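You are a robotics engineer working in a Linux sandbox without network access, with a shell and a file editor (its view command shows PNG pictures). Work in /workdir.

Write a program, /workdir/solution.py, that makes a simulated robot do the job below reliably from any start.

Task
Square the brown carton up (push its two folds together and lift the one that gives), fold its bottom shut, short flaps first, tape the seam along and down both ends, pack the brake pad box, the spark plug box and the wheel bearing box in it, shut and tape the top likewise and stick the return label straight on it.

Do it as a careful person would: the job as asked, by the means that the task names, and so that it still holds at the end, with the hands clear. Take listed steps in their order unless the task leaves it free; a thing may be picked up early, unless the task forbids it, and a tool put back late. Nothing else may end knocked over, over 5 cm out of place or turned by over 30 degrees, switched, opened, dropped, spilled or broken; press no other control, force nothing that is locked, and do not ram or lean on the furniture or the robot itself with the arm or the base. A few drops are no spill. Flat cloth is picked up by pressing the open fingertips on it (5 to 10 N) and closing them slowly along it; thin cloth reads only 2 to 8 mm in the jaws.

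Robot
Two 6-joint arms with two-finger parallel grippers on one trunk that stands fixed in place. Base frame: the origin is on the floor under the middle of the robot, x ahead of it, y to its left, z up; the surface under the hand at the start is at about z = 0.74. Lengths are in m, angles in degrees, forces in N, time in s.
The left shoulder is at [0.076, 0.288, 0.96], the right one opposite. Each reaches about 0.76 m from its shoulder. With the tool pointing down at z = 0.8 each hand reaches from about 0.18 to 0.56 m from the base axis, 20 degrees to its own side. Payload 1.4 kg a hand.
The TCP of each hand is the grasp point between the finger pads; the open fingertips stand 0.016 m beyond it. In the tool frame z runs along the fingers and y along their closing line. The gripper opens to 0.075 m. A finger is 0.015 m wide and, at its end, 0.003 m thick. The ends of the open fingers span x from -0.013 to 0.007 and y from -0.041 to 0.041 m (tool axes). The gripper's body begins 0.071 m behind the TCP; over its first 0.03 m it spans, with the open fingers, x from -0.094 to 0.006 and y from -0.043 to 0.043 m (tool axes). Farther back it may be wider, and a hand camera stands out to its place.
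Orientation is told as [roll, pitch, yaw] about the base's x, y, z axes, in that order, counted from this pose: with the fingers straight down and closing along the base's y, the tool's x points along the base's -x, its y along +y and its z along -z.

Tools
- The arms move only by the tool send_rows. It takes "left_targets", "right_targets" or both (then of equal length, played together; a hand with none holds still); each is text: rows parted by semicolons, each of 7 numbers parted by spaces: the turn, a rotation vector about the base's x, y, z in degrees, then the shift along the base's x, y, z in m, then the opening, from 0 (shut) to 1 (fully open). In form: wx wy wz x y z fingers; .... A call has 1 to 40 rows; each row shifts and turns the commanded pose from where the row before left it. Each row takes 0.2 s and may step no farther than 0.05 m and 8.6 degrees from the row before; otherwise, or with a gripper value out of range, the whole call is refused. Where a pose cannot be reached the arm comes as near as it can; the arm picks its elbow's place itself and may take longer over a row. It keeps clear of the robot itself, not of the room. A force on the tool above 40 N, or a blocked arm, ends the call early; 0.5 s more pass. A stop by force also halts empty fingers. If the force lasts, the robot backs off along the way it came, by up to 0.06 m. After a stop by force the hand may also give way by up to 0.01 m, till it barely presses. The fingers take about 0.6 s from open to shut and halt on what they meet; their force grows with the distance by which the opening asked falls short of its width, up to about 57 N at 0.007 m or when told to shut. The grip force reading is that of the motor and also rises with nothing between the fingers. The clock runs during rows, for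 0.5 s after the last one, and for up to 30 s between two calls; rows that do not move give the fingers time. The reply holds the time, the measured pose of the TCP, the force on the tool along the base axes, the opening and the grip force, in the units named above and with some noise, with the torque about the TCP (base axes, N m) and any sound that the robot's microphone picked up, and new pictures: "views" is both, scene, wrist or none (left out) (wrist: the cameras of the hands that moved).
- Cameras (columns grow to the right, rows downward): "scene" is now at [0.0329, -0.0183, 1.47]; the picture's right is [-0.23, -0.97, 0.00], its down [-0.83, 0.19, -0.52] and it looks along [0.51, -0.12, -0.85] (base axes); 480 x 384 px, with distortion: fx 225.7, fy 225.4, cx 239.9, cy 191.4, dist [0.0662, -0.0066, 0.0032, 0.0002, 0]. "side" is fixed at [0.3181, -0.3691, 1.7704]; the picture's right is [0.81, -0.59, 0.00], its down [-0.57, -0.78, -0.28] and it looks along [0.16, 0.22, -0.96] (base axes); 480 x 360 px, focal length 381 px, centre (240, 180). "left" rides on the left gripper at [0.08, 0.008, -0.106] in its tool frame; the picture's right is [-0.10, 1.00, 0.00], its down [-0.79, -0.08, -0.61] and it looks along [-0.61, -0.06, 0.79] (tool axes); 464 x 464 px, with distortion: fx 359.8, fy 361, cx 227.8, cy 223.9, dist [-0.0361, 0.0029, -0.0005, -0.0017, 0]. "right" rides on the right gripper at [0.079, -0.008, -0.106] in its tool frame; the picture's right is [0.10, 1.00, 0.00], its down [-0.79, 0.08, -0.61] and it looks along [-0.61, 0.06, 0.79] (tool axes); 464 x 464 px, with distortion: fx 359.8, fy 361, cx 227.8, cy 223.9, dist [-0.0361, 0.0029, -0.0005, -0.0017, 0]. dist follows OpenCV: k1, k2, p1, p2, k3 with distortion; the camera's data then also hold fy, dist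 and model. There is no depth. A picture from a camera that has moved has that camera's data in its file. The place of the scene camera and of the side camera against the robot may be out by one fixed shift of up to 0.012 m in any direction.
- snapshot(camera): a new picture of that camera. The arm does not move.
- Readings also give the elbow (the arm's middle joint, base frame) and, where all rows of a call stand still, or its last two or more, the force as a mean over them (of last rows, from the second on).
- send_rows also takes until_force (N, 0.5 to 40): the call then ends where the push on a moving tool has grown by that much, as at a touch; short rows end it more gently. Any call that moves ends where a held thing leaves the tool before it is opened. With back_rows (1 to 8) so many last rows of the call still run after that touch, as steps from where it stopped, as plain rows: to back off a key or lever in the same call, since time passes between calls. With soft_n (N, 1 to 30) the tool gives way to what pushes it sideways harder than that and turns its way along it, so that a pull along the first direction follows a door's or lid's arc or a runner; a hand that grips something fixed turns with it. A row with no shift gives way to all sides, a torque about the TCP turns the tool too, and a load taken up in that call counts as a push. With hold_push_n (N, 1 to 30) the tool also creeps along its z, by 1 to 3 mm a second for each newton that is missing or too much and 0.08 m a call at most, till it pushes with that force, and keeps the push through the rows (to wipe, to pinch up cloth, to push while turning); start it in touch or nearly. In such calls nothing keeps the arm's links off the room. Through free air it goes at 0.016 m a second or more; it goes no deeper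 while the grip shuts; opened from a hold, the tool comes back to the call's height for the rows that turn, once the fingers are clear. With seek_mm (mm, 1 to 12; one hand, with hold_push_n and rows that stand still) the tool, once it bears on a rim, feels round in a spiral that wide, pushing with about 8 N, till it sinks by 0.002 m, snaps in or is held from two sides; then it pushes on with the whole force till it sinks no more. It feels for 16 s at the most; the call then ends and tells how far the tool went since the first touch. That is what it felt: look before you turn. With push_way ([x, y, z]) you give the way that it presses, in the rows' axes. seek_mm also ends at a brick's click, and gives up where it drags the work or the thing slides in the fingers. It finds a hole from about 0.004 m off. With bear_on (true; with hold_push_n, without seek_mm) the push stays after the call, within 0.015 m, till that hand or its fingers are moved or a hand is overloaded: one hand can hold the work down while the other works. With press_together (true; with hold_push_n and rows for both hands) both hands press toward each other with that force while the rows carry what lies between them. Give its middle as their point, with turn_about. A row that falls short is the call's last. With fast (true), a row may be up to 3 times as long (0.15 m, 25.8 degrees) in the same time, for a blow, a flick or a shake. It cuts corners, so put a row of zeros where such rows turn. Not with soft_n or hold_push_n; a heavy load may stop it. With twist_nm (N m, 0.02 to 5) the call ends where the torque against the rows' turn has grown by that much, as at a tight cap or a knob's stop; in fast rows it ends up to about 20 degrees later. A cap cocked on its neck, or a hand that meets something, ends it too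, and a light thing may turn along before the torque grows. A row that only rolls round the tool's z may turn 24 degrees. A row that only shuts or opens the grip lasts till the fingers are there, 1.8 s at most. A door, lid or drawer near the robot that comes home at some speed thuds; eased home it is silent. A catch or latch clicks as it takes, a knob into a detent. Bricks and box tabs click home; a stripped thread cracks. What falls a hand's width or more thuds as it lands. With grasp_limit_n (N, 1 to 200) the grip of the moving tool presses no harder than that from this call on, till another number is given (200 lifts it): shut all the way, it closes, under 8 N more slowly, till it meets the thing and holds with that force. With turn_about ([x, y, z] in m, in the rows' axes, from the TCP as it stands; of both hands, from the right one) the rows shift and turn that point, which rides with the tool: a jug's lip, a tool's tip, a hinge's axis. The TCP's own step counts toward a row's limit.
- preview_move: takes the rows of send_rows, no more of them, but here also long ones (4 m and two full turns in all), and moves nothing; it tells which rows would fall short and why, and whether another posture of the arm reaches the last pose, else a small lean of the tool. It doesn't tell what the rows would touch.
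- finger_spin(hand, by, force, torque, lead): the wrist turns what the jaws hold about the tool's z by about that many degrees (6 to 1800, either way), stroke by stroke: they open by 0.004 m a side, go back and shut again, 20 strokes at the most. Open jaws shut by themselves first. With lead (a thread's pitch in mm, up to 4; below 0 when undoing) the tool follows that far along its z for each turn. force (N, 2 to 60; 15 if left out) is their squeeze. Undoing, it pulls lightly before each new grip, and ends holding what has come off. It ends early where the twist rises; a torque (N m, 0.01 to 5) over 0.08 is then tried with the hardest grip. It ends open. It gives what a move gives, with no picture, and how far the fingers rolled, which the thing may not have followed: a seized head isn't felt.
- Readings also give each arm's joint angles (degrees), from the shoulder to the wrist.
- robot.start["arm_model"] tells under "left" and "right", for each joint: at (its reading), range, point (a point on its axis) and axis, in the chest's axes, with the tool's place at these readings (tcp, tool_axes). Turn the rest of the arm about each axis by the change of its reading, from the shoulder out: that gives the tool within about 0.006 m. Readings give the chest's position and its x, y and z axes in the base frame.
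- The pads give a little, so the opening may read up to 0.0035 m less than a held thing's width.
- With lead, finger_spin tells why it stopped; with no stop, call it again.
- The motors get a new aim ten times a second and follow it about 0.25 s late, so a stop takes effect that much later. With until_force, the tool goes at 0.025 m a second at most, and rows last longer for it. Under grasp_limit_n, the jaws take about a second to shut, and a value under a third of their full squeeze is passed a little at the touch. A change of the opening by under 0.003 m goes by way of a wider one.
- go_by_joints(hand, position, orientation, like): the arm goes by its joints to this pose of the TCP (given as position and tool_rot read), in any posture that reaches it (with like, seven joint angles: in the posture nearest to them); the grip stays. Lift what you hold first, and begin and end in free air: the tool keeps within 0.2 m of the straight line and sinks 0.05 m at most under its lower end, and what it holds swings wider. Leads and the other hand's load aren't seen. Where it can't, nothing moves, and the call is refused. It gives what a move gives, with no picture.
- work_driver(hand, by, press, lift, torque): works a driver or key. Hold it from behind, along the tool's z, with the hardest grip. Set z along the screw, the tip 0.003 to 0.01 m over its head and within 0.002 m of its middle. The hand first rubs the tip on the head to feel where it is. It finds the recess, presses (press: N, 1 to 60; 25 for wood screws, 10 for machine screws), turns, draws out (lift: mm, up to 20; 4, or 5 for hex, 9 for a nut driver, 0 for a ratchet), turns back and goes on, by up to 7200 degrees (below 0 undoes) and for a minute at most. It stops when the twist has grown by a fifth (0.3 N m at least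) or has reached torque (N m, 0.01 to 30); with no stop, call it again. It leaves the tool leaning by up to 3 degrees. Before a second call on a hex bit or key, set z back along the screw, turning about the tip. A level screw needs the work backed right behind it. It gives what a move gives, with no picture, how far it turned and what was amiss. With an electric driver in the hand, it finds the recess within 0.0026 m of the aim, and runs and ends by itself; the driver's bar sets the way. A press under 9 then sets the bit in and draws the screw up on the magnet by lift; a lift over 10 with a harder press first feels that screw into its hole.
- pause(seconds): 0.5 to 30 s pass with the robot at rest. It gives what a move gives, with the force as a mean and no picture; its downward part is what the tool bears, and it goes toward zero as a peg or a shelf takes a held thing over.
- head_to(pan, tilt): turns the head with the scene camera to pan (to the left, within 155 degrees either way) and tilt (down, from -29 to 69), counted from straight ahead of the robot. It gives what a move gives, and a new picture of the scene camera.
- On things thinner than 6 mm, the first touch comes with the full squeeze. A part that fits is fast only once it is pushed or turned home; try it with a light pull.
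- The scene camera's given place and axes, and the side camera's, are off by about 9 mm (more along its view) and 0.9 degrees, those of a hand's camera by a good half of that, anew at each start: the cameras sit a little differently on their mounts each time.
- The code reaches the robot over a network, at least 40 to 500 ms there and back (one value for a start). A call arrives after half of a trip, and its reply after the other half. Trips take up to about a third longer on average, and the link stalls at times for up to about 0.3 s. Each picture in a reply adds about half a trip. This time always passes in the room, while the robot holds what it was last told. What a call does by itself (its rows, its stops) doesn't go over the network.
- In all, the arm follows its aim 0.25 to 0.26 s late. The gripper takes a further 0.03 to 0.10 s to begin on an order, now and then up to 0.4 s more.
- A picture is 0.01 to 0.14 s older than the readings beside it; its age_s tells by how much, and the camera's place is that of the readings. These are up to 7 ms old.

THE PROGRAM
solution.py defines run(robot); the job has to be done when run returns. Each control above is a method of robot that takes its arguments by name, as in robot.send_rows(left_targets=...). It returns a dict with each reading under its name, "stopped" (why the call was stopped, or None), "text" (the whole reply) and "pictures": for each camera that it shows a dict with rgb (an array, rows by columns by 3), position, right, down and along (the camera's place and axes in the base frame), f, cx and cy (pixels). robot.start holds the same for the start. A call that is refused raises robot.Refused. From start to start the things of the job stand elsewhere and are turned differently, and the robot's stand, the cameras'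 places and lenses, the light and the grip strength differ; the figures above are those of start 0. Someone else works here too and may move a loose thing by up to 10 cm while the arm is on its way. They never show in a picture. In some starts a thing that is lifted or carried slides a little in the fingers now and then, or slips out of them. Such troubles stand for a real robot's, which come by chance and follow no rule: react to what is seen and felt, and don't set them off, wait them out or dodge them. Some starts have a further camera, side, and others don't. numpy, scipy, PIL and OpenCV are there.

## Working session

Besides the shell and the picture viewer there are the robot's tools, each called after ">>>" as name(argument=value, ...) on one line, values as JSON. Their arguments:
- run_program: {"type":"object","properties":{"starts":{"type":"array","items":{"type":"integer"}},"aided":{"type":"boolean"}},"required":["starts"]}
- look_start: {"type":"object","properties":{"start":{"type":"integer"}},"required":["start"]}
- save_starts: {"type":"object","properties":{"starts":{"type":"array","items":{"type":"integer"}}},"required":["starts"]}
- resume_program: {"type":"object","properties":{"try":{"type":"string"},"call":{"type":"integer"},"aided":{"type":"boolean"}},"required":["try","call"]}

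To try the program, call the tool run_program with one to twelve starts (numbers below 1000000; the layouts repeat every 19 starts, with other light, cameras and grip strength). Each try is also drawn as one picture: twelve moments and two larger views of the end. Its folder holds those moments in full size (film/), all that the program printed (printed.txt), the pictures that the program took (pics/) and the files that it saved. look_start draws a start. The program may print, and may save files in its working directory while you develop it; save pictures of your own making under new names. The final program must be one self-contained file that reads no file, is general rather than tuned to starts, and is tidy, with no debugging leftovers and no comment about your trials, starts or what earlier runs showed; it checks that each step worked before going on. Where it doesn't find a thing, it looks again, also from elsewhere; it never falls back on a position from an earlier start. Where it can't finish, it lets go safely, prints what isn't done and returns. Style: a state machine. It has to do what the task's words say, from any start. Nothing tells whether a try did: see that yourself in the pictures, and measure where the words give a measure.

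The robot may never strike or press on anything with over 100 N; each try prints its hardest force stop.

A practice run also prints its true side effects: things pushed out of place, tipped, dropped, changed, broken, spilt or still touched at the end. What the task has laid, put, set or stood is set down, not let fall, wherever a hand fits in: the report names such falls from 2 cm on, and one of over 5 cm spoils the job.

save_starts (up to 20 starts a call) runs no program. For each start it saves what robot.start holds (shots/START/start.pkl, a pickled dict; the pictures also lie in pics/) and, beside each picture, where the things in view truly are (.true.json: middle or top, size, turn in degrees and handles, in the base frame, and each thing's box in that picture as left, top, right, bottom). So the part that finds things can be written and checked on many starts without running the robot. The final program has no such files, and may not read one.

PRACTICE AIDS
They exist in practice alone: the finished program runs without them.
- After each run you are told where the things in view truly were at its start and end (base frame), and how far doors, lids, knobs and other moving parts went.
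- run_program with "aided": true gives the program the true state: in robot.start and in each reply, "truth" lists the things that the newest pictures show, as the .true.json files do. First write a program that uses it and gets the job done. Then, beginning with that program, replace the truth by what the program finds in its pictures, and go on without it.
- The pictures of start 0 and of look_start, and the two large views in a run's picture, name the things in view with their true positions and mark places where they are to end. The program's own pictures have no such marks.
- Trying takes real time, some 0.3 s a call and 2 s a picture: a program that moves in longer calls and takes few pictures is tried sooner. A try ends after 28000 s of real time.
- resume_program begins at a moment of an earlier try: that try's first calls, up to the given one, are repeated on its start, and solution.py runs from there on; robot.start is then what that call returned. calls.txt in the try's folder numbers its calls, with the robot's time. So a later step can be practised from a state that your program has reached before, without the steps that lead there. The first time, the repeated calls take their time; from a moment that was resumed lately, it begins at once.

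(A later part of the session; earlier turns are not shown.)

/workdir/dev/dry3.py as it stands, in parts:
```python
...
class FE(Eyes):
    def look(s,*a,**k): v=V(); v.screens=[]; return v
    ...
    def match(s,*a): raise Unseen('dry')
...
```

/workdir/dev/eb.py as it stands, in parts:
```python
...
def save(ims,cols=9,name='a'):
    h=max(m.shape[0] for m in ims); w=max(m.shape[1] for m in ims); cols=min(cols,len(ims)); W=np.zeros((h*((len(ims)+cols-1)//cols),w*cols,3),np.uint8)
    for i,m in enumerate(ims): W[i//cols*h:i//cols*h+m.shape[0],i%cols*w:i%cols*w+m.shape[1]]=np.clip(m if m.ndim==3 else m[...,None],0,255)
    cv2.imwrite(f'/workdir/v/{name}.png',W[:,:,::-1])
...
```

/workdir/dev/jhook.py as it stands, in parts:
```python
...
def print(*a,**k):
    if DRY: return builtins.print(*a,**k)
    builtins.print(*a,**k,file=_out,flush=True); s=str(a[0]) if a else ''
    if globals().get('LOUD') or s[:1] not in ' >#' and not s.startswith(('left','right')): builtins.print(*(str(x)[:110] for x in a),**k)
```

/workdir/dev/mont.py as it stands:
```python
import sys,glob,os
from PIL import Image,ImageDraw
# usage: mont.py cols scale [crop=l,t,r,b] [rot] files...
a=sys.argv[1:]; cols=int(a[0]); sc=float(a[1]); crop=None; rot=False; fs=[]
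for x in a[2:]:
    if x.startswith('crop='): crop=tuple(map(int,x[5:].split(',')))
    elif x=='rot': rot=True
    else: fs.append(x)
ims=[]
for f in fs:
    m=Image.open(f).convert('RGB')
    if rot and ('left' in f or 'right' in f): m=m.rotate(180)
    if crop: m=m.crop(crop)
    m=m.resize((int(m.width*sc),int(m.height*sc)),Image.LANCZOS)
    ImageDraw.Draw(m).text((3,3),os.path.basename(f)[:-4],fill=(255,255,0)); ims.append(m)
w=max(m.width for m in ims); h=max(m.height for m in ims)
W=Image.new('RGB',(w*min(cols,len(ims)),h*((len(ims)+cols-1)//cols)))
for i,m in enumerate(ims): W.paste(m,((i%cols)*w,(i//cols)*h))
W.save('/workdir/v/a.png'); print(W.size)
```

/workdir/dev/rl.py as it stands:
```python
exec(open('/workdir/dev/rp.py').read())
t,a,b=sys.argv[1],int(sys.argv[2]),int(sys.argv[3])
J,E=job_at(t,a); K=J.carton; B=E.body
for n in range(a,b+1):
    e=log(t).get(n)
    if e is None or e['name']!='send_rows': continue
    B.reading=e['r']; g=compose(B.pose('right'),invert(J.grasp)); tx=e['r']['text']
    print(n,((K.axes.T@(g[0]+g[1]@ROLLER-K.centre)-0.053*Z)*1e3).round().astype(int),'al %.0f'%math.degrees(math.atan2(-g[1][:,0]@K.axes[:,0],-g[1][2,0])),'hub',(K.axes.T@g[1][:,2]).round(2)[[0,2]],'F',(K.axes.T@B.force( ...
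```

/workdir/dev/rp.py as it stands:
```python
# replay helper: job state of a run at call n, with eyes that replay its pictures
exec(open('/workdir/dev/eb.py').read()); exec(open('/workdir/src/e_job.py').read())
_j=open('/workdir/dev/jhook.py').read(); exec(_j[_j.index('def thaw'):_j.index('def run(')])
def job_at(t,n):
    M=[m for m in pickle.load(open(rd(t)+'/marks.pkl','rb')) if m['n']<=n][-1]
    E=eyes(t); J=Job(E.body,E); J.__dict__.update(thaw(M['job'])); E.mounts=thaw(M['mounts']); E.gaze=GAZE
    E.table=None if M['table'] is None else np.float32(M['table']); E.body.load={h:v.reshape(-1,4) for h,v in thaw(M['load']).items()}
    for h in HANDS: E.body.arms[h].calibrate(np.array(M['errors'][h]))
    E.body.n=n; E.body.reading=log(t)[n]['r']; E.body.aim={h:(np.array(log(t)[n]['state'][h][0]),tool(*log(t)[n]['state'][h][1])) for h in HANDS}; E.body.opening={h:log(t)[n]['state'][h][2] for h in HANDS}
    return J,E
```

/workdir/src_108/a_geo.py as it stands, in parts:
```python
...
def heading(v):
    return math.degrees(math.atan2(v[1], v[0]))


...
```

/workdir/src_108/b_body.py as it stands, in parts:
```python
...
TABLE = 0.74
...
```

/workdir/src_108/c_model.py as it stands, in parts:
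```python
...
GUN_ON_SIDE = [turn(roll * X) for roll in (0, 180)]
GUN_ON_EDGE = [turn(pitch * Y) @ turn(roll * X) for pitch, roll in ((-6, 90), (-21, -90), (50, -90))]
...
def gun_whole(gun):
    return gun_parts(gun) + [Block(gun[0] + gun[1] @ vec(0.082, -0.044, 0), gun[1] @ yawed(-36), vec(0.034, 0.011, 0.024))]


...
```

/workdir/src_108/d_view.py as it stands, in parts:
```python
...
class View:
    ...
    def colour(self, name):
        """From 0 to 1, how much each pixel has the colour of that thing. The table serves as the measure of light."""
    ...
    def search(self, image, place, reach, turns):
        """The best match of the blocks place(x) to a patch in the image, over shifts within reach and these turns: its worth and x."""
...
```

```bash
cd /workdir; sed -n 800,1043p src/e_job.py; grep -n "def holds" -A22 src/d_eyes.py
```

```text
        """Take a box to where it is out of the way and easy to take again. One that cannot be grasped is first drawn free."""
        box, (worth, *way) = self.things[name], self.reach_for(name, BOX_GRASPS)
        if worth < ENOUGH:
            self.loosen('left', [box], [box._replace(half=0.8 * box.half)], box.centre + box.half[2] * Z,
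                        lambda shift: self.reach_for(name, BOX_GRASPS, shift=shift)[0])
        else:
            self.pick_box(name, *way)
            self.set_aside(*self.held)
        self.overview(name)

    def pick_box(self, name, grasp, box):
        """Take a box with the left hand, looking again from close by."""
        body = self.body
        p, R = compose(box, grasp)
        self.hover('left', [(p + 0.08 * Z + offset * R[:, 0], R) for offset in (0.035, 0.018, 0)], 1)
        box = self.eyes.box_close_by(self.eyes.look('left'), name, box)
        p, R = compose(box, grasp)
        body.descend('left', (p, R))
        body.grip('left', 0, grasp_limit_n=35, rest=1)
        if abs(body.width('left') - 2 * box.half[1]) > 0.008:
            raise Trouble('the hand missed the %s box' % name)
        del self.things[name]
        self.held = name, grasp, box
        body.hold('left', grasp, block_spheres(box.half), BOX_WEIGHT)
        body.track([{'left': (p + height * Z, R)} for height in (0.02, 0.045)], step=0.015)

    def set_aside(self, name, grasp, box):
        """Set the held box down on a free spot to the left of the work."""
        self.body.forget_load('left')
        spots = np.array([vec(x, y, box.centre[2]) for x in np.arange(0.24, 0.62, 0.02) for y in np.arange(0.08, 0.48, 0.02)])
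        places = [Block(spot, yawed(degrees) @ box.axes, box.half) for spot in spots[self.eyes.within_table(spots) > 0.04] for degrees in range(-90, 91, 30)]
        blocks, outlines = self.everything() + [self.work_area(left=0.02)], np.array([outline(place)[::2] for place in places])
        room = np.min([distance_to(outlines, block).min(1) for block in blocks], axis=0)
        room = np.minimum(room, [self.eyes.within_table(points[::9]).min() + 0.045 for points in outlines])
        places, room = zip(*sorted(zip(places, room), key=lambda option: -option[1])[:600])

        def worth_of(grasp, half_turn):
            p, R = stacked([[compose((place.centre + height * Z, place.axes @ yawed(half_turn)), grasp) for height in (0, 0.07)] for place in places])
            return self.body.worth('left', p, R, [[block._replace(half=block.half + 0.012) for block in blocks + [DECK]]] * 2, 1.0, margin=0.008), p, R

        worth, p, R = worth_of(grasp, 0)
        again = np.maximum(*(worth_of(box_grasp(box, *PACKING_GRASP), half_turn)[0] for half_turn in (0, 180)))
        worth = np.min([worth, again, np.array(room) / 0.07, 0 * worth + 0.9], axis=0)
        k = np.argmax(worth - 0.7 * np.linalg.norm(p[:, 0] - box.centre, axis=1) - 0.03 * np.abs(R[:, 0] - box.axes @ grasp[1]).sum((1, 2)))
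        print('   aside', name, places[k].centre.round(3), worth[k].round(2))  # DEV
        self.body.hold('left', grasp, block_spheres(box.half), BOX_WEIGHT)
        self.lower_box([(p[k, 0] + height * Z, R[k, 0]) for height in (0.06, 0.035, 0.015, -0.002)], 2 * box.half[1])
        self.things[name] = standing(box.half, places[k])

    def lower_box(self, way, width):
        """Lower the held box along a way, let go of it at the end, and draw the hand back the same way."""
        body = self.body
        body.travel('left', way[0], self.everything())
        body.track([{'left': pose} for pose in way[:1] + way[:-1] + [(way[-1][0] + 0.006 * Z, way[-1][1])]], step=0.02)
        body.follow({'left': way[-1]}, step=0.006, rest=1)
        body.grip('left', (width + 0.009) / 0.075)
        body.forget_load('left')
        self.held = None
        body.follow({'left': way[-2::-1]}, step=0.02)

    def pack(self):
        """Set the next box down toward the right end, where it leaves the left short flap room to swing in."""
        names = [name for name in BERTHS if name in self.things]
        if not names:
            return 'check_packing'
        if not self.is_at('packing', 0.03, 15):
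            return self.shift_carton('packing', 'pack')
        body, carton, name = self.body, self.carton, names[0]
        worth, grasp, box = self.reach_for(name, [PACKING_GRASP])
        if worth < ENOUGH - 0.02 * self.visits['pack']:
            self.free_box(name)
            return 'pack'
        lane, floor, tilt = BERTHS[name]
        axes, opening = carton.axes @ turn(tilt * X), (2 * box.half[1] + 0.008) / 0.075
        berths = [compose((carton.at(station, lane, 0.008 - HEIGHT / 2 + floor + np.abs(axes[2]) @ box.half), axes), grasp) for station in (-0.025, -0.035, -0.045, -0.055)]
        worth = body.worth('left', *stacked([[pose] for pose in berths]), [self.everything()], opening, margin=0.008)
        print('   pack', name, np.round(worth, 2))  # DEV
        self.pick_box(name, grasp, box)
        self.lower_box(body.climb('left', berths[np.argmax(worth)], self.everything(), TABLE + 0.235, opening)[::-1], 2 * box.half[1])
        self.see_carton()
        return 'pack'

    def contents(self):
        """The names of the boxes that the left hand's camera shows in the open carton."""
        view = self.look_at('left', self.carton.at(-0.02, 0, -0.03), -Z, 0.33, 0.38)
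        return [name for name in BOXES if self.eyes.holds(view, self.carton, name)]

    def check_packing(self):
        contents = self.contents()
        for name in [name for name in BOXES if name not in contents]:
            try:
                self.things[name] = self.eyes.box(self.overview(), name)
                return 'pack'
            except Unseen:
                print('The %s box is seen neither in the carton nor on the table.' % name)
        self.park()
        return 'fold_short'

    # ------------------------------------------------------------ states: the label

    def laying(self, station, height, pinch):
        """The left hand's pose when it holds the label over the carton, the label pointing to the right end."""
        R = label_pinch(self.carton.axes @ yawed(180), 30, *pinch[1:])
        return behind(self.carton.at(station, LABEL_LANE, HEIGHT / 2 + CARD + height), R), R

    def pinching(self, label, pinch, back=0.0, height=0.0):
        R = label_pinch(label.axes, *pinch)
        return behind(label.centre + label.axes @ vec(0.017 - LABEL[0] - back, 0, height - 0.002), R), R

    def best_pinch(self, label, blocks):
        """The worth of the best way to pinch the label and lay it on the carton, and its dip, skew and flip."""
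        pinches = [(dip, skew, flip) for dip in (30, 35, 40, 45) for skew in (0, -10, 10, -20, 20, -30, 30, -40, 40) for flip in (1, -1)]
        ways = [[self.pinching(label, pinch, back) for back in (0, 0.05)] + [self.laying(station, 0.02, pinch) for station in (0.04, 0.1)] for pinch in pinches]
        worth = self.body.worth('left', *stacked(ways), [blocks] * 2 + [self.everything()] * 2, 0.35, margin=0.008)
        return max((min(value, 0.7) - (pinch[0] - 30 + abs(pinch[1])) / 200, pinch) for value, pinch in zip(worth, pinches))

    def take_label(self):
        """Pinch the end of the label that juts out, and peel it off the feeder."""
        if self.pinch:
            return 'stick_label'
        body, feeder, others = self.body, self.things['feeder'], self.obstacles(['label'])
        x, y, toward = self.places['taping']
        beside = self.carton.settled(x, y, yawed(toward)).blocks()
        cramped = self.best_pinch(label_on(feeder), others + beside)[0] < self.best_pinch(label_on(feeder), others)[0] - 0.11
        self.places.setdefault('labelling', (x, y - 0.07 * cramped, toward))
        if not self.is_at('labelling', 0.04, 20):
            return self.shift_carton('labelling', 'take_label')
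        label = self.eyes.label_close_by(self.look_at('left', label_on(feeder).centre, 0.4 * feeder.axes[:, 0] - Z, 0.22), feeder)
        worth, pinch = self.best_pinch(label, self.everything(['label']))
        pinch = globals().get('PINCH', pinch)  # DEV
        print('   label', pinch, round(worth, 2), cramped, label.centre - label_on(feeder).centre)  # DEV
        self.approach({'left': (*self.pinching(label, pinch, 0.055), 0.35)}, [feeder._replace(half=0.85 * FEEDER)])
        lag = body.track([{'left': self.pinching(label, pinch, back)} for back in (0.045, 0.04, 0.03, 0.015, 0, 0)], step=0.015)
        body.grip('left', 0, grasp_limit_n=200, rest=2)
        self.pinch, self.steady = pinch, {'stand', 'feeder'}
        peeling = ((0.005, 0.005), (0.012, 0.015), (0.025, 0.03), (0.04, 0.05), (0.06, 0.08), (0.07, 0.11))
        body.track([{'left': self.pinching(label, pinch, *way)} for way in peeling], loads=lag, step=0.01)
        body.load['left'] = np.array([(0, 0, 0.05, 0.04), (0, 0, 0.1, 0.04)])
        return 'stick_label'

    def stick_label(self):
        """Lay the label beside the seam from its free end on, press that end, let go of the other, and dab it all down."""
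        body, carton, top = self.body, self.carton, HEIGHT / 2 + CARD
        R = self.best_axes('right', leanings((30, 40, 20), heading(carton.axes[:, 0]) + vec(0, -20, -40, 20), (0, 90, -90)),
                           [carton.at(station, LABEL_LANE, top + 0.005) for station in (-0.045, 0.045)], self.obstacles(), 0.5)

        def laying(station, height):
            return {'left': self.laying(station, height, self.pinch)}

        def dabbing(station, height, force=0.0):
            return (*body.bearing('right', carton.at(station, LABEL_LANE, top + height), R, -force * Z), 0.5)

        self.approach({**laying(0.012, 0.12), 'right': dabbing(-0.11, 0.08)})
        body.forget_load('left')
        if self.eyes.has_label(self.eyes.look(), self.things['feeder']):
            self.pinch = None
            raise Trouble('the hand missed the label')
        lowering = ((0.012, 0.1), (0.012, 0.085), (0.012, 0.07), (0.015, 0.06), (0.024, 0.045), (0.031, 0.03), (0.036, 0.015), (0.038, 0.006))
        lag = body.track([laying(*way) for way in lowering], step=0.01)
        for station in (-0.045, -0.02):
            body.follow({'right': [dabbing(station, 0.025), dabbing(station, 0, 8)]}, step=0.01, rest=1)
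        body.grip('left', 0.15, rest=1)
        leaving, self.pinch = [laying(*way) for way in ((0.05, 0.008), (0.065, 0.01), (0.08, 0.015), (0.11, 0.03), (0.14, 0.06))], None
        body.track(leaving, loads=lag, step=0.01)
        body.bring({'left': PARKED['left']}, self.everything())
        for last, station in ((-0.02, 0.005), (0.005, 0.028), (0.028, 0.047)):
            body.follow({'right': [dabbing(last, 0.02), dabbing(station, 0.02), dabbing(station, 0, 8)]}, step=0.01, rest=1)
        body.follow({'right': dabbing(0.047, 0.05)}, step=0.02)
        return 'check_label'

    def check_label(self):
        carton = self.see_carton()
        label = self.eyes.label_on_carton(self.eyes.look(), carton, LABEL_LANE)
        print('The label lies %.0f degrees off the seam.' % wrap(heading(label.axes[:, 0]) - heading(carton.axes[:, 0]), 180))
        return 'return_gun'

    def return_gun(self):
        """Lay the gun where it was found; after a near miss, aim as far to the other side."""
        gun, home = self.see_gun(), self.gun_home
        miss = gun[0] + gun[1] @ GUN_MIDDLE - home[0] - home[1] @ GUN_MIDDLE
        if np.linalg.norm(miss) < 0.02 + 0.005 * self.visits['return_gun'] and np.linalg.norm(turn_of(gun[1] @ home[1].T)) < 15:
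            return 'done'
        self.move_gun((home[0] - miss * (self.visits['return_gun'] > 1 and np.linalg.norm(miss) < 0.045), home[1]))
        return 'return_gun'

    # ------------------------------------------------------------ the machine

    def step(self, state):
        """Run one state. A trouble leads to recovery, and a state that keeps failing leads to giving up."""
        self.visits[state] += 1
        if self.visits[state] > MOST_VISITS or self.failures[state] > MOST_FAILURES:
            return 'give_up'
        try:
            return getattr(self, state)()
        except Trouble as trouble:
            print('Trouble in %s: %s.' % (state, trouble))
            self.failures[state] += 1
            if state != 'recover':
                self.interrupted = state
            return 'recover'

    def withdraw(self):
        """Get the hands out of what they were doing, and set down what they still hold."""
        body = self.body
        if self.grasp and body.width('right') < 0.01:
            self.grasp, self.gun = None, self.gun_place
            body.forget_load('right')
        if self.held and body.width('left') < 0.02:
            self.things[self.held[0]], self.held = self.held[2], None
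            body.forget_load('left')
        body.follow({h: body.pose(h) for h in HANDS}, step=0.015)
        for h, holding in zip(HANDS, (self.held or self.pinch, self.grasp)):
            if not holding and body.opening[h] < 0.1 and body.width(h) > 0.0002:
                body.grip(h, 0.8, grasp_limit_n=200)
            with suppress(Trouble):
                body.back_out(h, self.everything())
        if self.grasp:
            self.put_gun(self.gun_place)
        if self.held:
            self.set_aside(*self.held)
        self.park()

    def recover(self):
        """Withdraw and look again. A box that slipped out of the hand may have fallen into the carton."""
        carried = self.face == 'top' and self.held
        self.withdraw()
        if carried and carried[0] in self.contents():
            del self.things[carried[0]]
        if self.interrupted not in ('survey', 'stand_up', 'check_standing'):
            self.see_carton() if self.carton else self.see_blank()
        return RETRIES.get(self.interrupted, self.interrupted)

    def give_up(self):
        with suppress(Trouble):
            self.withdraw()
        print('Not done: everything from the step "%s" on, at the %s of the carton.' % (self.interrupted, self.face))
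        return 'done'


def run(robot):
    body = Body(robot)
    job, state = Job(body, Eyes(body)), 'survey'
    while state != 'done':
        state = job.step(state)
286:    def holds(self, view, carton, name):
287-        """Whether the colour of a box shows inside the open carton, over two square centimetres or more."""
288-        floor = Block(carton.at(0, 0, 0.02 - HEIGHT / 2), carton.axes, vec(LENGTH, WIDTH, 0.04) / 2)
289-        patch = cv2.erode(view.colour(name) * (1 - view.colour('table')), np.ones((3, 3))) * view.silhouette([floor]) > 0.5
290-        print('   holds', name, round(1e4 * patch.sum() * (np.linalg.norm(floor.centre - view.pose[0]) / view.focal[0]) ** 2, 1))  # DEV
291-        return patch.sum() * (np.linalg.norm(floor.centre - view.pose[0]) / view.focal[0]) ** 2 > 2e-4
292-
293-    def has_label(self, view, feeder):
294-        """Whether the feeder is seen to carry a label."""
295-        points = feeder.centre + np.array([(x, y, FEEDER[2]) for x in np.linspace(-0.04, 0.02, 7) for y in np.linspace(-0.025, 0.025, 6)]) @ feeder.axes.T
296-        points = points[view.sees(points)]
297-        return len(points) > 10 and view.sample(view.colour('white'), view.project(points)).mean() > 0.5
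298-
299-    def label_on_carton(self, view, carton, lane):
300-        image = cv2.morphologyEx(view.colour('white'), cv2.MORPH_CLOSE, np.ones((3, 3)))
301-        pose, share = self.match(view, image, lambda pose: [Block(*pose, LABEL)], (carton.at(0, lane, HEIGHT / 2 + CARD), carton.axes), 0.07, range(-40, 41, 5))
302-        if share < 0.6:
303-            raise Unseen('the label is not seen on the carton')
304-        return Block(*pose, LABEL)
305-
306-    def card(self, view):
307-        """The colour of card, but not where the other things are."""
308-        return view.colour('card') * (1 - view.colour('red'))
```

```bash
cd /workdir; python3 dev/rl.py 108_start85 170 207 | cut -c1-220; ls runs/108_start84 | tail -30 | tr '\n' ' '; grep -n "Trouble\|^## " runs/108_start84/dev.txt | tail -20
```

```text
c270_scene.png c271_scene.png c273_right.png c275_scene.png c276_scene.png c277_scene.png c278_scene.png c282_scene.png c283_scene.png c285_right.png c287_scene.png c288_scene.png c289_scene.png c290_scene.png c294_scene.png c295_scene.png c297_right.png c299_scene.png c300_scene.png c301_scene.png c302_scene.png calls.txt dev.txt film film.png log.pkl marks.pkl pics printed.txt solution.py 15:## 108 check_standing
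17:## 110 fold_short
19:## 122 fold_long
22:Trouble in fold_long: a long flap does not go down ['step:2362', 'fold_long:1897', 'fold:1891'].
23:## 154 recover
25:## 160 fold_long
27:## 182 take_gun
29:Trouble in take_gun: a move was cut short: stopped in row 24 (left hand): the arm was blocked (hand on something outside); the commanded pose is now the measured one ['carry:1601', 'follow:2541', 'follow:314'].
30:## 189 recover
32:## 197 take_gun
34:## 207 tape
36:>216 thud Trouble in tape: a move was cut short: stopped in row 1 (right hand): the held thing left the tool; the commanded pose is now the measured one ['roll:2026', 'follow:2541', 'follow:314'].
37:## 217 recover
38:Trouble in recover: the tape gun is not seen ['seek:1436', 'gun:1190', 'best_match:1018'].
39:Trouble in recover: the tape gun is not seen ['seek:1436', 'gun:1190', 'best_match:1018'].
40:Trouble in recover: the tape gun is not seen ['seek:1436', 'gun:1190', 'best_match:1018'].
41:Trouble in recover: the tape gun is not seen ['seek:1436', 'gun:1190', 'best_match:1018'].
42:Trouble in recover: the tape gun is not seen ['seek:1436', 'gun:1190', 'best_match:1018'].
43:Trouble in recover: the tape gun is not seen ['seek:1436', 'gun:1190', 'best_match:1018'].
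44:Trouble in recover: the tape gun is not seen ['seek:1436', 'gun:1190', 'best_match:1018'].Traceback (most recent call last):
  File "/workdir/dev/rl.py", line 7, in <module>
    B.reading=e['r']; g=compose(B.pose('right'),invert(J.grasp)); tx=e['r']['text']
                                                ~~~~~~^^^^^^^^^
  File "<string>", line 66, in invert
TypeError: 'NoneType' object is not subscriptable
```

```bash
cd /workdir; python3 dev/mont.py 2 1.3 runs/108_start84/c242_scene.png runs/108_start84/c247_scene.png runs/108_start84/c249_right.png runs/108_start84/c251_left.png 2>&1 | tail -2; ls runs/108_start84/c2[0-5]*
```

```text
    fp = builtins.open(filename, "rb")
FileNotFoundError: [Errno 2] No such file or directory: 'runs/108_start84/c251_left.png'
runs/108_start84/c200_right.png
runs/108_start84/c210_scene.png
runs/108_start84/c212_right.png
runs/108_start84/c223_scene.png
runs/108_start84/c225_right.png
runs/108_start84/c227_scene.png
runs/108_start84/c228_scene.png
runs/108_start84/c229_scene.png
runs/108_start84/c230_scene.png
runs/108_start84/c234_scene.png
runs/108_start84/c235_scene.png
runs/108_start84/c237_right.png
runs/108_start84/c239_scene.png
runs/108_start84/c240_scene.png
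runs/108_start84/c241_scene.png
runs/108_start84/c242_scene.png
runs/108_start84/c246_scene.png
runs/108_start84/c247_scene.png
runs/108_start84/c249_right.png
runs/108_start84/c251_scene.png
runs/108_start84/c252_scene.png
runs/108_start84/c253_scene.png
runs/108_start84/c254_scene.png
runs/108_start84/c258_scene.png
runs/108_start84/c259_scene.png
```

```bash
cd /workdir; python3 dev/mont.py 2 1.2 runs/108_start84/c210_scene.png runs/108_start84/c223_scene.png runs/108_start84/c225_right.png runs/108_start84/c212_right.png 2>&1 | tail -2; python3 dev/rl.py 108_start85 180 207 | cut -c1-200; cat dev/rl.py; grep -n "Trouble\|^## " runs/108_start85/dev.txt | cut -c1-120 | head -50
```

```text
(1152, 1112)
180 [-170    9  -59] al -23 hub [0.01 0.05] F [-4 -2 -3] L [89 -1 80] [ 3 -1 -1] 
182 [-170    9  -59] al -23 hub [0.01 0.05] F [-4 -2 -2] L [92 -1 -4] [ 4 -1 16] 
184 [-162    5  -63] al -23 hub [0.03 0.03] F [-4 -2 -3] L [92 -1 -4] [ 4 -1 15] 
185 [-166   -3  -55] al -21 hub [0.03 0.  ] F [-4 -2 -3] L [93 -1 -4] [ 4  0 15] 
186 [-165   -8  -47] al -20 hub [ 0.02 -0.02] F [-4 -1 -3] L [93 -1 -4] [ 4  0 15] 
187 [-146   -9  -42] al -20 hub [ 0.   -0.03] F [-3 -2 -3] L [92  0 -4] [ 4 -1 15] 
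188 [-139  -10  -44] al -19 hub [ 0.   -0.05] F [-5 -1 -3] L [93 -1 -4] [ 4  0 15] 
189 [-137  -11  -44] al -19 hub [ 0.   -0.04] F [-5 -1 -4] L [93 -1 -4] [ 4  0 16] 
190 [-135  -11  -44] al -20 hub [ 0.   -0.04] F [-7  1 -4] L [93 -1 -4] [ 4  1 16] 
191 [-134  -11  -40] al -20 hub [ 0.01 -0.03] F [-6  0 -5] L [93  0 -4] [ 5  0 17] 
192 [-134  -11  -31] al -20 hub [ 0.01 -0.03] F [-6  1 -6] L [93  0 -4] [ 5  0 16] 
193 [-134  -11  -17] al -20 hub [ 0.01 -0.03] F [-6  0 -6] L [93  0 -4] [ 4  0 17] 
194 [-142  -10  -23] al -19 hub [ 0.02 -0.03] F [ 0  0 -3] L [92  0 -4] [ 3  0 15] 
195 [-143  -11  -25] al -19 hub [ 0.02 -0.03] F [-2  0 -3] L [92  0 -4] [ 4  0 16] 
196 [-146  -12  -31] al -19 hub [ 0.02 -0.04] F [-1  0 -2] L [92  0 -4] [ 5  0 16] 
197 [-147  -10  -39] al -19 hub [ 0.02 -0.03] F [ 0 -1 -3] L [92  0 -4] [ 4 -1 15] 
198 [-137   -9  -52] al -20 hub [ 0.01 -0.03] F [-4 -1 -4] L [92  0 -4] [ 5  0 17] 
199 [-135   -9  -55] al -21 hub [ 0.   -0.03] F [-8 -1 -4] L [92  0 -4] [ 6  0 17] 
200 [-131   -8  -54] al -21 hub [ 0.   -0.03] F [-11  -1  -4] L [92  0 -4] [ 5  0 17] 
201 [-131   -8  -43] al -20 hub [ 0.   -0.03] F [-8  0 -5] L [93  0 -4] [ 4  0 17] 
202 [-131   -9  -29] al -20 hub [ 0.01 -0.03] F [-7  0 -7] L [93  0 -4] [ 5  0 16] 
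203 [-131   -9  -19] al -20 hub [ 0.01 -0.03] F [-8  0 -7] L [93  0 -4] [ 6 -1 17] 
204 [-143  -14  -21] al -18 hub [ 0.02 -0.05] F [-1  1 -3] L [92  0 -4] [ 4  0 15] 
205 [-145  -14  -21] al -18 hub [ 0.02 -0.05] F [ 0  0 -4] L [92  0 -4] [ 4  0 16] 
206 [-147  -13  -29] al -18 hub [ 0.02 -0.04] F [ 0  0 -5] L [92  0 -4] [ 5  0 16] 
207 [-148  -12  -39] al -19 hub [ 0.02 -0.03] F [ 2  1 -4] L [92  0 -4] [ 5  0 16] 
exec(open('/workdir/dev/rp.py').read())
t,a,b=sys.argv[1],int(sys.argv[2]),int(sys.argv[3])
J,E=job_at(t,a); K=J.carton; B=E.body
for n in range(a,b+1):
    e=log(t).get(n)
    if e is None or e['name']!='send_rows': continue
    B.reading=e['r']; g=compose(B.pose('right'),invert(J.grasp)); tx=e['r']['text']
    print(n,((K.axes.T@(g[0]+g[1]@ROLLER-K.centre)-0.053*Z)*1e3).round().astype(int),'al %.0f'%math.degrees(math.atan2(-g[1][:,0]@K.axes[:,0],-g[1][2,0])),'hub',(K.axes.T@g[1][:,2]).round(2)[[0,2]],'F',(K.axes.T@B.force('right')).round().astype(int),'L',((K.axes.T@(B.tip('left')-K.centre)-0.053*Z)*1e3).round().astype(int),(K.axes.T@B.force('left')).round().astype(int),tx.split('heard:')[1].split('\n')[0] if 'heard' in tx else '')
1:## 0 survey
4:## 44 clear
8:## 60 straighten
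10:## 79 square
11:## 92 check_square
12:## 95 stand_up
14:## 106 check_standing
16:## 108 fold_short
18:## 120 fold_long
22:## 156 take_gun
26:## 178 tape
28:Trouble in tape: no tape comes off the roll ['step:2362', 'tape:2063', 'roll_on_wall:2047'].
29:## 207 recover
32:## 218 take_gun
34:## 228 tape
36:Trouble in tape: no tape comes off the roll ['step:2362', 'tape:2063', 'roll_on_wall:2047'].
37:## 258 recover
40:## 269 take_gun
42:## 279 tape
44:Trouble in tape: no tape comes off the roll ['step:2362', 'tape:2063', 'roll_on_wall:2047'].
45:## 308 recover
48:## 319 take_gun
50:## 329 tape
58:## 396 check_tape
64:## 416 turn_over
69:## 441 pack
83:## 527 check_packing
87:## 530 fold_short
91:## 554 fold_long
95:## 590 take_gun
104:## 640 tape
106:Trouble in tape: no tape comes off the roll ['step:2362', 'tape:2063', 'roll_on_wall:2047'].
107:## 670 recover
110:## 681 take_gun
112:## 691 tape
114:Trouble in tape: no tape comes off the roll ['step:2362', 'tape:2063', 'roll_on_wall:2047'].
115:## 721 recover
118:## 731 take_gun
120:## 741 tape
122:Trouble in tape: no tape comes off the roll ['step:2362', 'tape:2063', 'roll_on_wall:2047'].
123:## 771 recover
126:## 782 take_gun
131:## 808 tape
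133:Trouble in tape: no tape comes off the roll ['step:2362', 'tape:2063', 'roll_on_wall:2047'].
134:## 839 recover
137:## 849 take_gun
139:## 859 tape
141:Trouble in tape: no tape comes off the roll ['step:2362', 'tape:2063', 'roll_on_wall:2047'].
142:## 890 recover
145:## 900 take_gun
```

View /workdir/v/a.png

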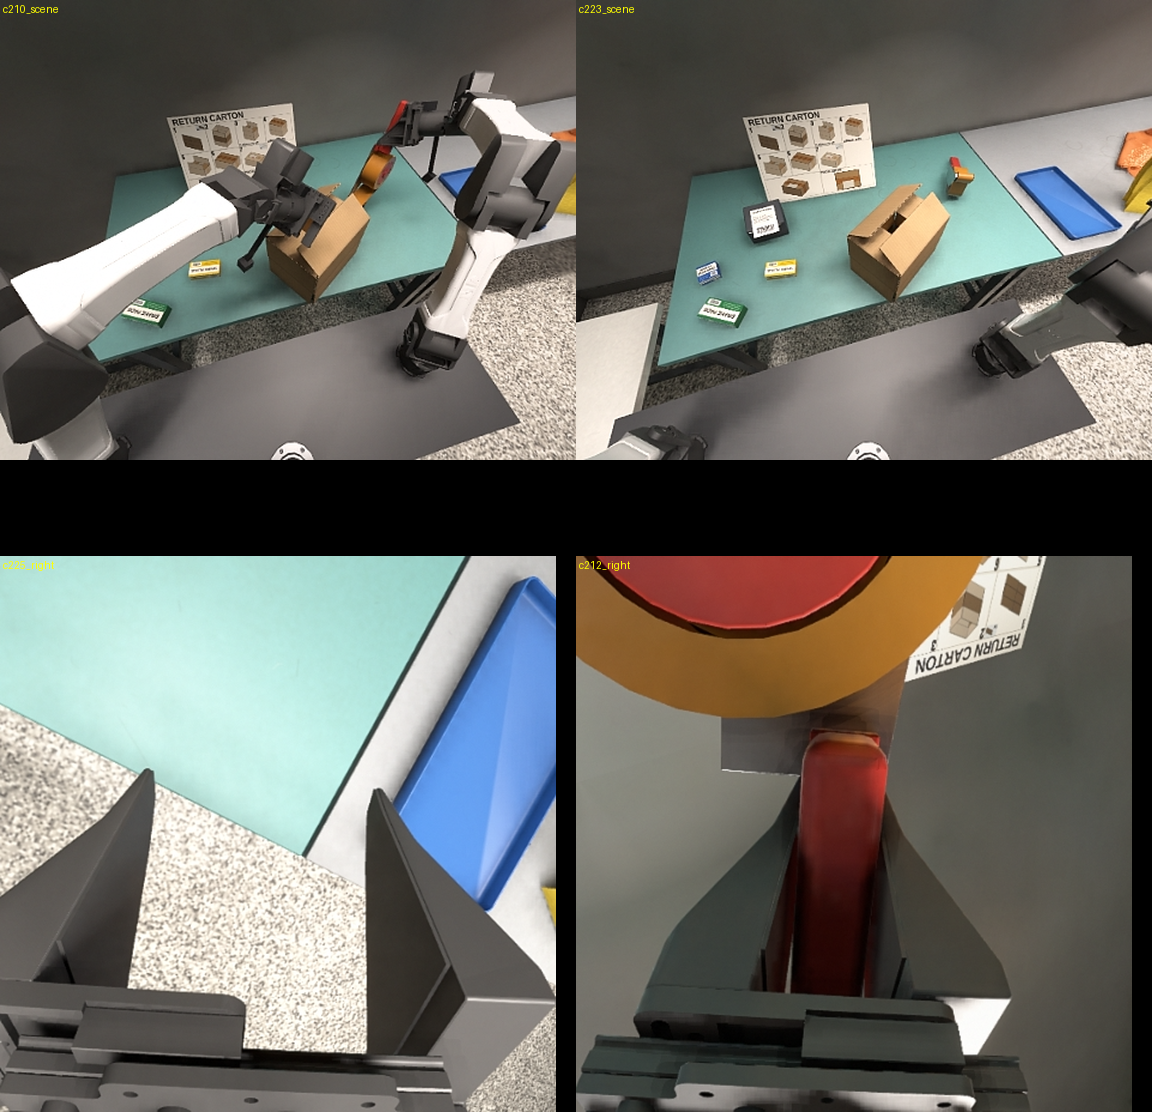

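```bash
cd /workdir; python3 -c "
from PIL import Image
ims=[]
import glob
for f,box in (('runs/108_start84/c223_scene.png',(285,110,365,190)),):
    im=Image.open(f).crop(box).resize((640,640),Image.BICUBIC); ims.append(im)
fs=sorted(glob.glob('runs/108_start84/film/*')); print(fs)
im=Image.open(fs[-1]); print(im.size)
W=Image.new('RGB',(640+im.size[0],max(640,im.size[1]))); W.paste(ims[0],(0,0)); W.paste(im,(640,0)); W.save('v/a.png')
"; grep -n "def gun\b" -A26 src/d_eyes.py; grep -n "GUN_\|def gun_" src/c_model.py; grep -n "def gun_parts" -A50 src/c_model.py; grep -n "def best_match" -A25 src/d_eyes.py
```

```text
['runs/108_start84/film/00_0s.png', 'runs/108_start84/film/01_96s.png', 'runs/108_start84/film/02_268s.png', 'runs/108_start84/film/03_453s.png', 'runs/108_start84/film/04_520s.png', 'runs/108_start84/film/05_549s.png', 'runs/108_start84/film/06_581s.png', 'runs/108_start84/film/07_592s.png', 'runs/108_start84/film/08_606s.png', 'runs/108_start84/film/09_624s.png', 'runs/108_start84/film/10_645s.png', 'runs/108_start84/film/11_649s.png']
(640, 400)
193:    def gun(self, view):
194-        """The tape gun, lying on either side or, failing that, standing on its edge."""
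195-        spots = [points.mean(0) * (1, 1, 0) + TABLE * Z for points in self.spots(view, view.colour('red') > 0.5, 0.04, 2)[:2]]
196-
197-        def matches(colour, parts, attitudes, height):
198-            return [self.match(view, view.colour(colour), parts, (spot + height * Z, axes), 0.15, range(0, 360, 6)) for spot in spots for axes in attitudes]
199-
200-        with suppress(Unseen):
201-            return best_match(matches('red', gun_red_parts, GUN_ON_SIDE, 0.029), 0.7, 'tape gun')
202-        return best_match([(gun, (share + view.search(1 - view.colour('table'), lambda _: gun_whole(gun), 0, [0])[0]) / 2)
203-                           for gun, share in matches('gun', gun_whole, GUN_ON_EDGE, 0.057)], 0.62, 'tape gun')
204-
205-    def box_image(self, view, name):
206-        """A box is what is not table and lies nearer to its own colour than to that of the other boxes."""
207-        far = {other: cv2.distanceTransform(np.uint8(cv2.erode(view.colour(other), np.ones((2, 2))) < 0.5), cv2.DIST_L2, 3) for other in BOXES}
208-        return (1 - view.colour('table')) * (far[name] <= np.min(list(far.values()), axis=0))
209-
210-    def box(self, view, name):
211-        image = self.box_image(view, name)
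212-        found = [self.match(view, image, lambda pose: [standing(BOXES[name], pose)], (points.mean(0), np.eye(3)), 0.035, range(-90, 90, 9), 0.003)
213-                 for points in self.spots(view, view.colour(name) > 0.5, 0.015)[:3]]
214-        return standing(BOXES[name], best_match(found, 0.4, name + ' box'))
215-
216-    def flat_blank(self, view):
217-        """The flat carton, wherever it lies. The slots between its flaps tell left from right."""
218-        image = view.colour('card') * ramp(view.colour('warm'), 0.3, 0.2)
219-        for points in self.spots(view, image > 0.9, 0, 3)[:1]:
186:ROLLER, ROLLER_RADIUS, GUN_MIDDLE, GUN_WEIGHT = vec(0.103, -0.058, 0), 0.01, vec(-0.0365, -0.0085, 0), 3.6
187:GUN_SPHERES = np.array([(0.03 * math.cos(a), 0.03 * math.sin(a), 0, 0.033) for a in np.arange(6) * math.pi / 3]
190:GUN_ON_SIDE = [turn(roll * X) for roll in (0, 180)]
191:GUN_ON_EDGE = [turn(pitch * Y) @ turn(roll * X) for pitch, roll in ((-6, 90), (-21, -90), (50, -90))]
194:def gun_blocks(gun):
206:def gun_handle(gun):
210:def gun_red_parts(gun):
215:def gun_parts(gun, radius=0.0545, half_width=0.0245):
220:def gun_whole(gun):
224:def gun_roll(gun):
229:def gun_grasp(pitch, backward, roll=0):
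235:def gun_rolling(roller, way, lean):
215:def gun_parts(gun, radius=0.0545, half_width=0.0245):
216-    """The handle and the roll."""
217-    return [gun_handle(gun)] + disc(*gun, radius, half_width, 24)
218-
219-
220-def gun_whole(gun):
221-    return gun_parts(gun) + [Block(gun[0] + gun[1] @ vec(0.082, -0.044, 0), gun[1] @ yawed(-36), vec(0.034, 0.011, 0.024))]
222-
223-
224-def gun_roll(gun):
225-    """How the gun lies: 0 on its proper side, 180 on the other, and 90 either way on its edge."""
226-    return wrap(90 * round(heading((gun[1][2, 2], -gun[1][2, 1])) / 90) - 1) + 1
227-
228-
229-def gun_grasp(pitch, backward, roll=0):
230-    """The tool's pose in the gun's axes."""
231-    side = turn(roll * X)
232-    return vec(-0.11 if roll % 180 else -0.09, -0.027, 0) - 0.004 * side[:, 2], side @ tool(0, -pitch, 0) @ yawed(180 * backward)
233-
234-
235-def gun_rolling(roller, way, lean):
236-    """The gun upright on its roller, its handle leaning by that many degrees along the way."""
237-    along = -Z * math.cos(math.radians(lean)) - way * math.sin(math.radians(lean))
238-    hub = np.cross(Z, way)
239-    axes = np.column_stack([along, np.cross(hub, along), hub])
240-    return roller - axes @ ROLLER, axes
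26:def best_match(matches, least, name):
27-    """The best of some findings, each given with the share of its outline that fits the picture."""
28-    thing, share = max(matches, key=lambda match: match[1], default=(None, 0))
29-    if share < least:
30-        raise Unseen('the %s is not seen' % name)
31-    return thing
32-
33-
34-def moved_blank(blank, x):
35-    middle = blank_block(blank).centre * (1, 1, 0)
36-    return Blank(middle + vec(x[0], x[1], 0) + yawed(x[2]) @ (blank.fold - middle), yawed(x[2]) @ blank.axes, blank.angle + sum(x[3:]))
37-
38-
39-class Eyes:
40-    """Takes pictures with calibrated cameras and finds the things of the job in them."""
41-
42-    def __init__(self, body):
43-        self.body, self.gaze, self.table = body, None, None
44-        self.mounts = {camera: np.zeros(6) for camera in ('scene', *HANDS)}
45-
46-    def look(self, camera='scene', screens=(), gaze=GAZE):
47-        body = self.body
48-        if camera == 'scene' and gaze != self.gaze:
49-            body.call('head_to', pan=gaze[0], tilt=gaze[1])
50-            self.gaze = gaze
51-        view = View(body.call('snapshot', camera=camera)['pictures'][camera])
```

View /workdir/v/a.png

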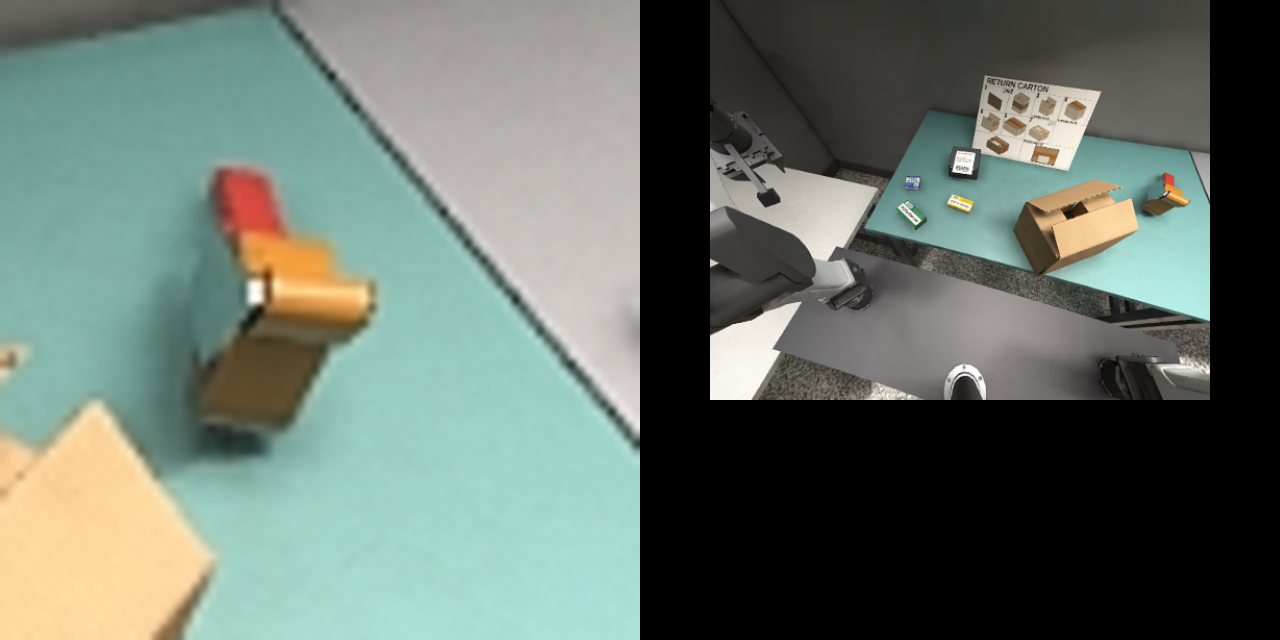

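```bash
cd /workdir; cat dev/rp.py | head -40; cat > /tmp/t1.py <<'EOF'
exec(open('/workdir/dev/rp.py').read())
t='108_start84'
J,E=job_at(t,207)
for n in (223,227,228,229,230):
    try:
        v=look(E,n,'scene')
    except Exception as e: print(n,e); continue
    spots = [points.mean(0) * (1, 1, 0) + TABLE * Z for points in E.spots(v, v.colour('red') > 0.5, 0.04, 2)[:2]]
    print(n,[s.round(3) for s in spots])
    for spot in spots:
        for axes in GUN_ON_SIDE:
            g,s=E.match(v, v.colour('red'), gun_red_parts, (spot + 0.029 * Z, axes), 0.15, range(0, 360, 6)); print('  side',g[0].round(3),round(heading(g[1][:,0])),round(s,2))
        for axes in GUN_ON_EDGE:
            g,s=E.match(v, v.colour('gun'), gun_whole, (spot + 0.057 * Z, axes), 0.15, range(0, 360, 6)); print('  edge',g[0].round(3),round(heading(g[1][:,0])),round(s,2), round(v.search(1 - v.colour('table'), lambda _: gun_whole(g), 0, [0])[0],2))
    if n==223:
        import PIL.Image as I
        ims=[(v.colour(c)[110:190,285:365]*255).astype('uint8') for c in ('red','gun','table')]
        I.fromarray(np.hstack(ims)).resize((1200,400),0).save('v/a.png')
EOF
python3 /tmp/t1.py; sed -n 186,213p src/c_model.py; grep -n "def colour" -A32 src/d_view.py; grep -n "^COLOURS" -A16 src/d_view.py
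```

```text
# replay helper: job state of a run at call n, with eyes that replay its pictures
exec(open('/workdir/dev/eb.py').read()); exec(open('/workdir/src/e_job.py').read())
_j=open('/workdir/dev/jhook.py').read(); exec(_j[_j.index('def thaw'):_j.index('def run(')])
def job_at(t,n):
    M=[m for m in pickle.load(open(rd(t)+'/marks.pkl','rb')) if m['n']<=n][-1]
    E=eyes(t); J=Job(E.body,E); J.__dict__.update(thaw(M['job'])); E.mounts=thaw(M['mounts']); E.gaze=GAZE
    E.table=None if M['table'] is None else np.float32(M['table']); E.body.load={h:v.reshape(-1,4) for h,v in thaw(M['load']).items()}
    for h in HANDS: E.body.arms[h].calibrate(np.array(M['errors'][h]))
    E.body.n=n; E.body.reading=log(t)[n]['r']; E.body.aim={h:(np.array(log(t)[n]['state'][h][0]),tool(*log(t)[n]['state'][h][1])) for h in HANDS}; E.body.opening={h:log(t)[n]['state'][h][2] for h in HANDS}
    return J,E
223 [array([ 0.751, -0.566,  0.74 ])]
  side [ 0.752 -0.534  0.769] 144 0.38
  side [ 0.75  -0.534  0.769] 150 0.31
  edge [ 0.645 -0.535  0.797] 158 0.26 0.47
  edge [ 0.64  -0.503  0.797] 152 0.23 0.69
  edge [ 0.636 -0.505  0.797] -54 0.18 0.69
227 [array([ 0.75 , -0.566,  0.74 ])]
  side [ 0.743 -0.577  0.769] 145 0.3
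  side [ 0.742 -0.577  0.769] 144 0.33
  edge [ 0.638 -0.519  0.797] 156 0.21 0.51
  edge [ 0.636 -0.506  0.797] 153 0.24 0.73
  edge [ 0.635 -0.51   0.797] -47 0.18 0.68
228 [array([ 0.751, -0.565,  0.74 ])]
  side [ 0.743 -0.577  0.769] 145 0.3
  side [ 0.742 -0.576  0.769] 145 0.33
  edge [ 0.637 -0.518  0.797] 156 0.21 0.49
  edge [ 0.636 -0.506  0.797] 153 0.24 0.75
  edge [ 0.644 -0.505  0.797] -42 0.21 0.56
229 [array([ 0.749, -0.567,  0.74 ])]
  side [ 0.743 -0.532  0.769] 146 0.28
  side [ 0.741 -0.533  0.769] 127 0.25
  edge [ 0.641 -0.534  0.797] 158 0.15 0.39
  edge [ 0.648 -0.524  0.797] 157 0.16 0.66
  edge [ 0.629 -0.503  0.797] -57 0.14 0.6
230 [array([ 0.749, -0.567,  0.74 ])]
  side [ 0.743 -0.532  0.769] 147 0.28
  side [ 0.741 -0.533  0.769] 128 0.23
  edge [ 0.627 -0.524  0.797] 159 0.18 0.4
  edge [ 0.624 -0.514  0.797] 157 0.16 0.69
  edge [ 0.624 -0.504  0.797] -56 0.15 0.6
ROLLER, ROLLER_RADIUS, GUN_MIDDLE, GUN_WEIGHT = vec(0.103, -0.058, 0), 0.01, vec(-0.0365, -0.0085, 0), 3.6
GUN_SPHERES = np.array([(0.03 * math.cos(a), 0.03 * math.sin(a), 0, 0.033) for a in np.arange(6) * math.pi / 3]
                       + [(0.105, -0.058, w, 0.013) for w in (-0.015, 0.015)] + [(0.07, -0.035, 0, 0.028)]
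                       + [(u, -0.027, 0, 0.017) for u in (-0.12, -0.145, -0.172)])
GUN_ON_SIDE = [turn(roll * X) for roll in (0, 180)]
GUN_ON_EDGE = [turn(pitch * Y) @ turn(roll * X) for pitch, roll in ((-6, 90), (-21, -90), (50, -90))]


def gun_blocks(gun):
    """A gun's pose is its hub, and axes with x from the handle to the head and z along the hub."""
    return [Block(gun[0] + gun[1] @ vec(0.03, -0.005, 0), gun[1], vec(0.087, 0.062, 0.029)),
            Block(gun[0] + gun[1] @ vec(-0.124, -0.027, 0), gun[1], vec(0.064, 0.011, 0.017))]


def disc(centre, axes, radius, half_height, sides):
    """Blocks that make up a regular prism."""
    half = vec(radius, radius * math.tan(math.pi / sides), half_height)
    return [Block(centre, axes @ yawed(angle), half) for angle in np.arange(0, 180, 360 / sides)]


def gun_handle(gun):
    return Block(gun[0] + gun[1] @ vec(-0.124, -0.027, 0), gun[1], vec(0.064, 0.0095, 0.015))


def gun_red_parts(gun):
    """The handle and the upper cap of the hub, as the gun lies on either side."""
    return [gun_handle(gun)] + disc(gun[0] + 0.024 * Z, gun[1], 0.0365, 0.001, 12)

128:    def colour(self, name):
129-        """From 0 to 1, how much each pixel has the colour of that thing. The table serves as the measure of light."""
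130-        r, g, b = np.moveaxis(self.rgb / (self.rgb.sum(-1, keepdims=True) + 30), -1, 0)
131-        return {'table': lambda: ramp(g - r, 0.04, 0.07) * ramp(np.abs(g - b - 0.01), 0.06, 0.035),
132-                'card': lambda: ramp(r - b, -0.06, 0.11),
133-                'warm': lambda: ramp(r - b, 0, 1),
134-                'red': lambda: ramp(r - 2 * g + b, 0.02, 0.2),
135-                'gun': lambda: ramp(r - g, 0.03, 0.14),
136-                'brake': lambda: ramp(np.minimum(g - b, g - r), 0.04, 0.08),
137-                'spark': lambda: ramp(np.minimum(g - b - 0.06, 0.35 - 2 * (r - g)), 0.07, 0.15),
138-                'bearing': lambda: ramp(b - g, 0.02, 0.08),
139-                'white': lambda: ramp(self.rgb.min(-1), 100, 145) * ramp(np.abs(r - b), 0.09, 0.05),
140-                'dark': lambda: ramp(self.rgb.max(-1), 105, 80) * ramp(g - r, 0.07, 0.04)}[name]()
141-
142-    def search(self, image, place, reach, turns):
143-        """The best match of the blocks place(x) to a patch in the image, over shifts within reach and these turns: its worth and x."""
144-        hidden, found = self.hidden(), []
145-        for degrees in turns:
146-            blocks = place(vec(0, 0, degrees))
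147-            inside = self.silhouette(blocks)
148-            left, top, width, height = cv2.boundingRect(inside)
149-            if width < 3 or height < 3:
150-                continue
151-            centre = np.mean([block.centre for block in blocks], axis=0)
152-            scale = self.focal[0] / np.linalg.norm(centre - self.pose[0])
153-            rim, far = int(0.012 * scale) + 1, int(reach * scale) + 1
154-            inside = np.pad(inside[top:top + height, left:left + width], rim).astype(np.float32)
155-            around = cv2.dilate(inside, np.ones((2 * rim + 1,) * 2)) - inside
156-            patch = np.pad(np.where(hidden, np.float32(0.5), image), far + rim, constant_values=0.5)
157-            patch = patch[top:top + height + 2 * (far + rim), left:left + width + 2 * (far + rim)]
158-            _, worth, _, spot = cv2.minMaxLoc(cv2.matchTemplate(patch, inside / inside.sum() - around / around.sum(), cv2.TM_CCORR))
159-            shift = self.on_level([self.project(centre) + spot - far], centre[2])[0] - centre
160-            found.append((worth, vec(shift[0], shift[1], degrees)))
```

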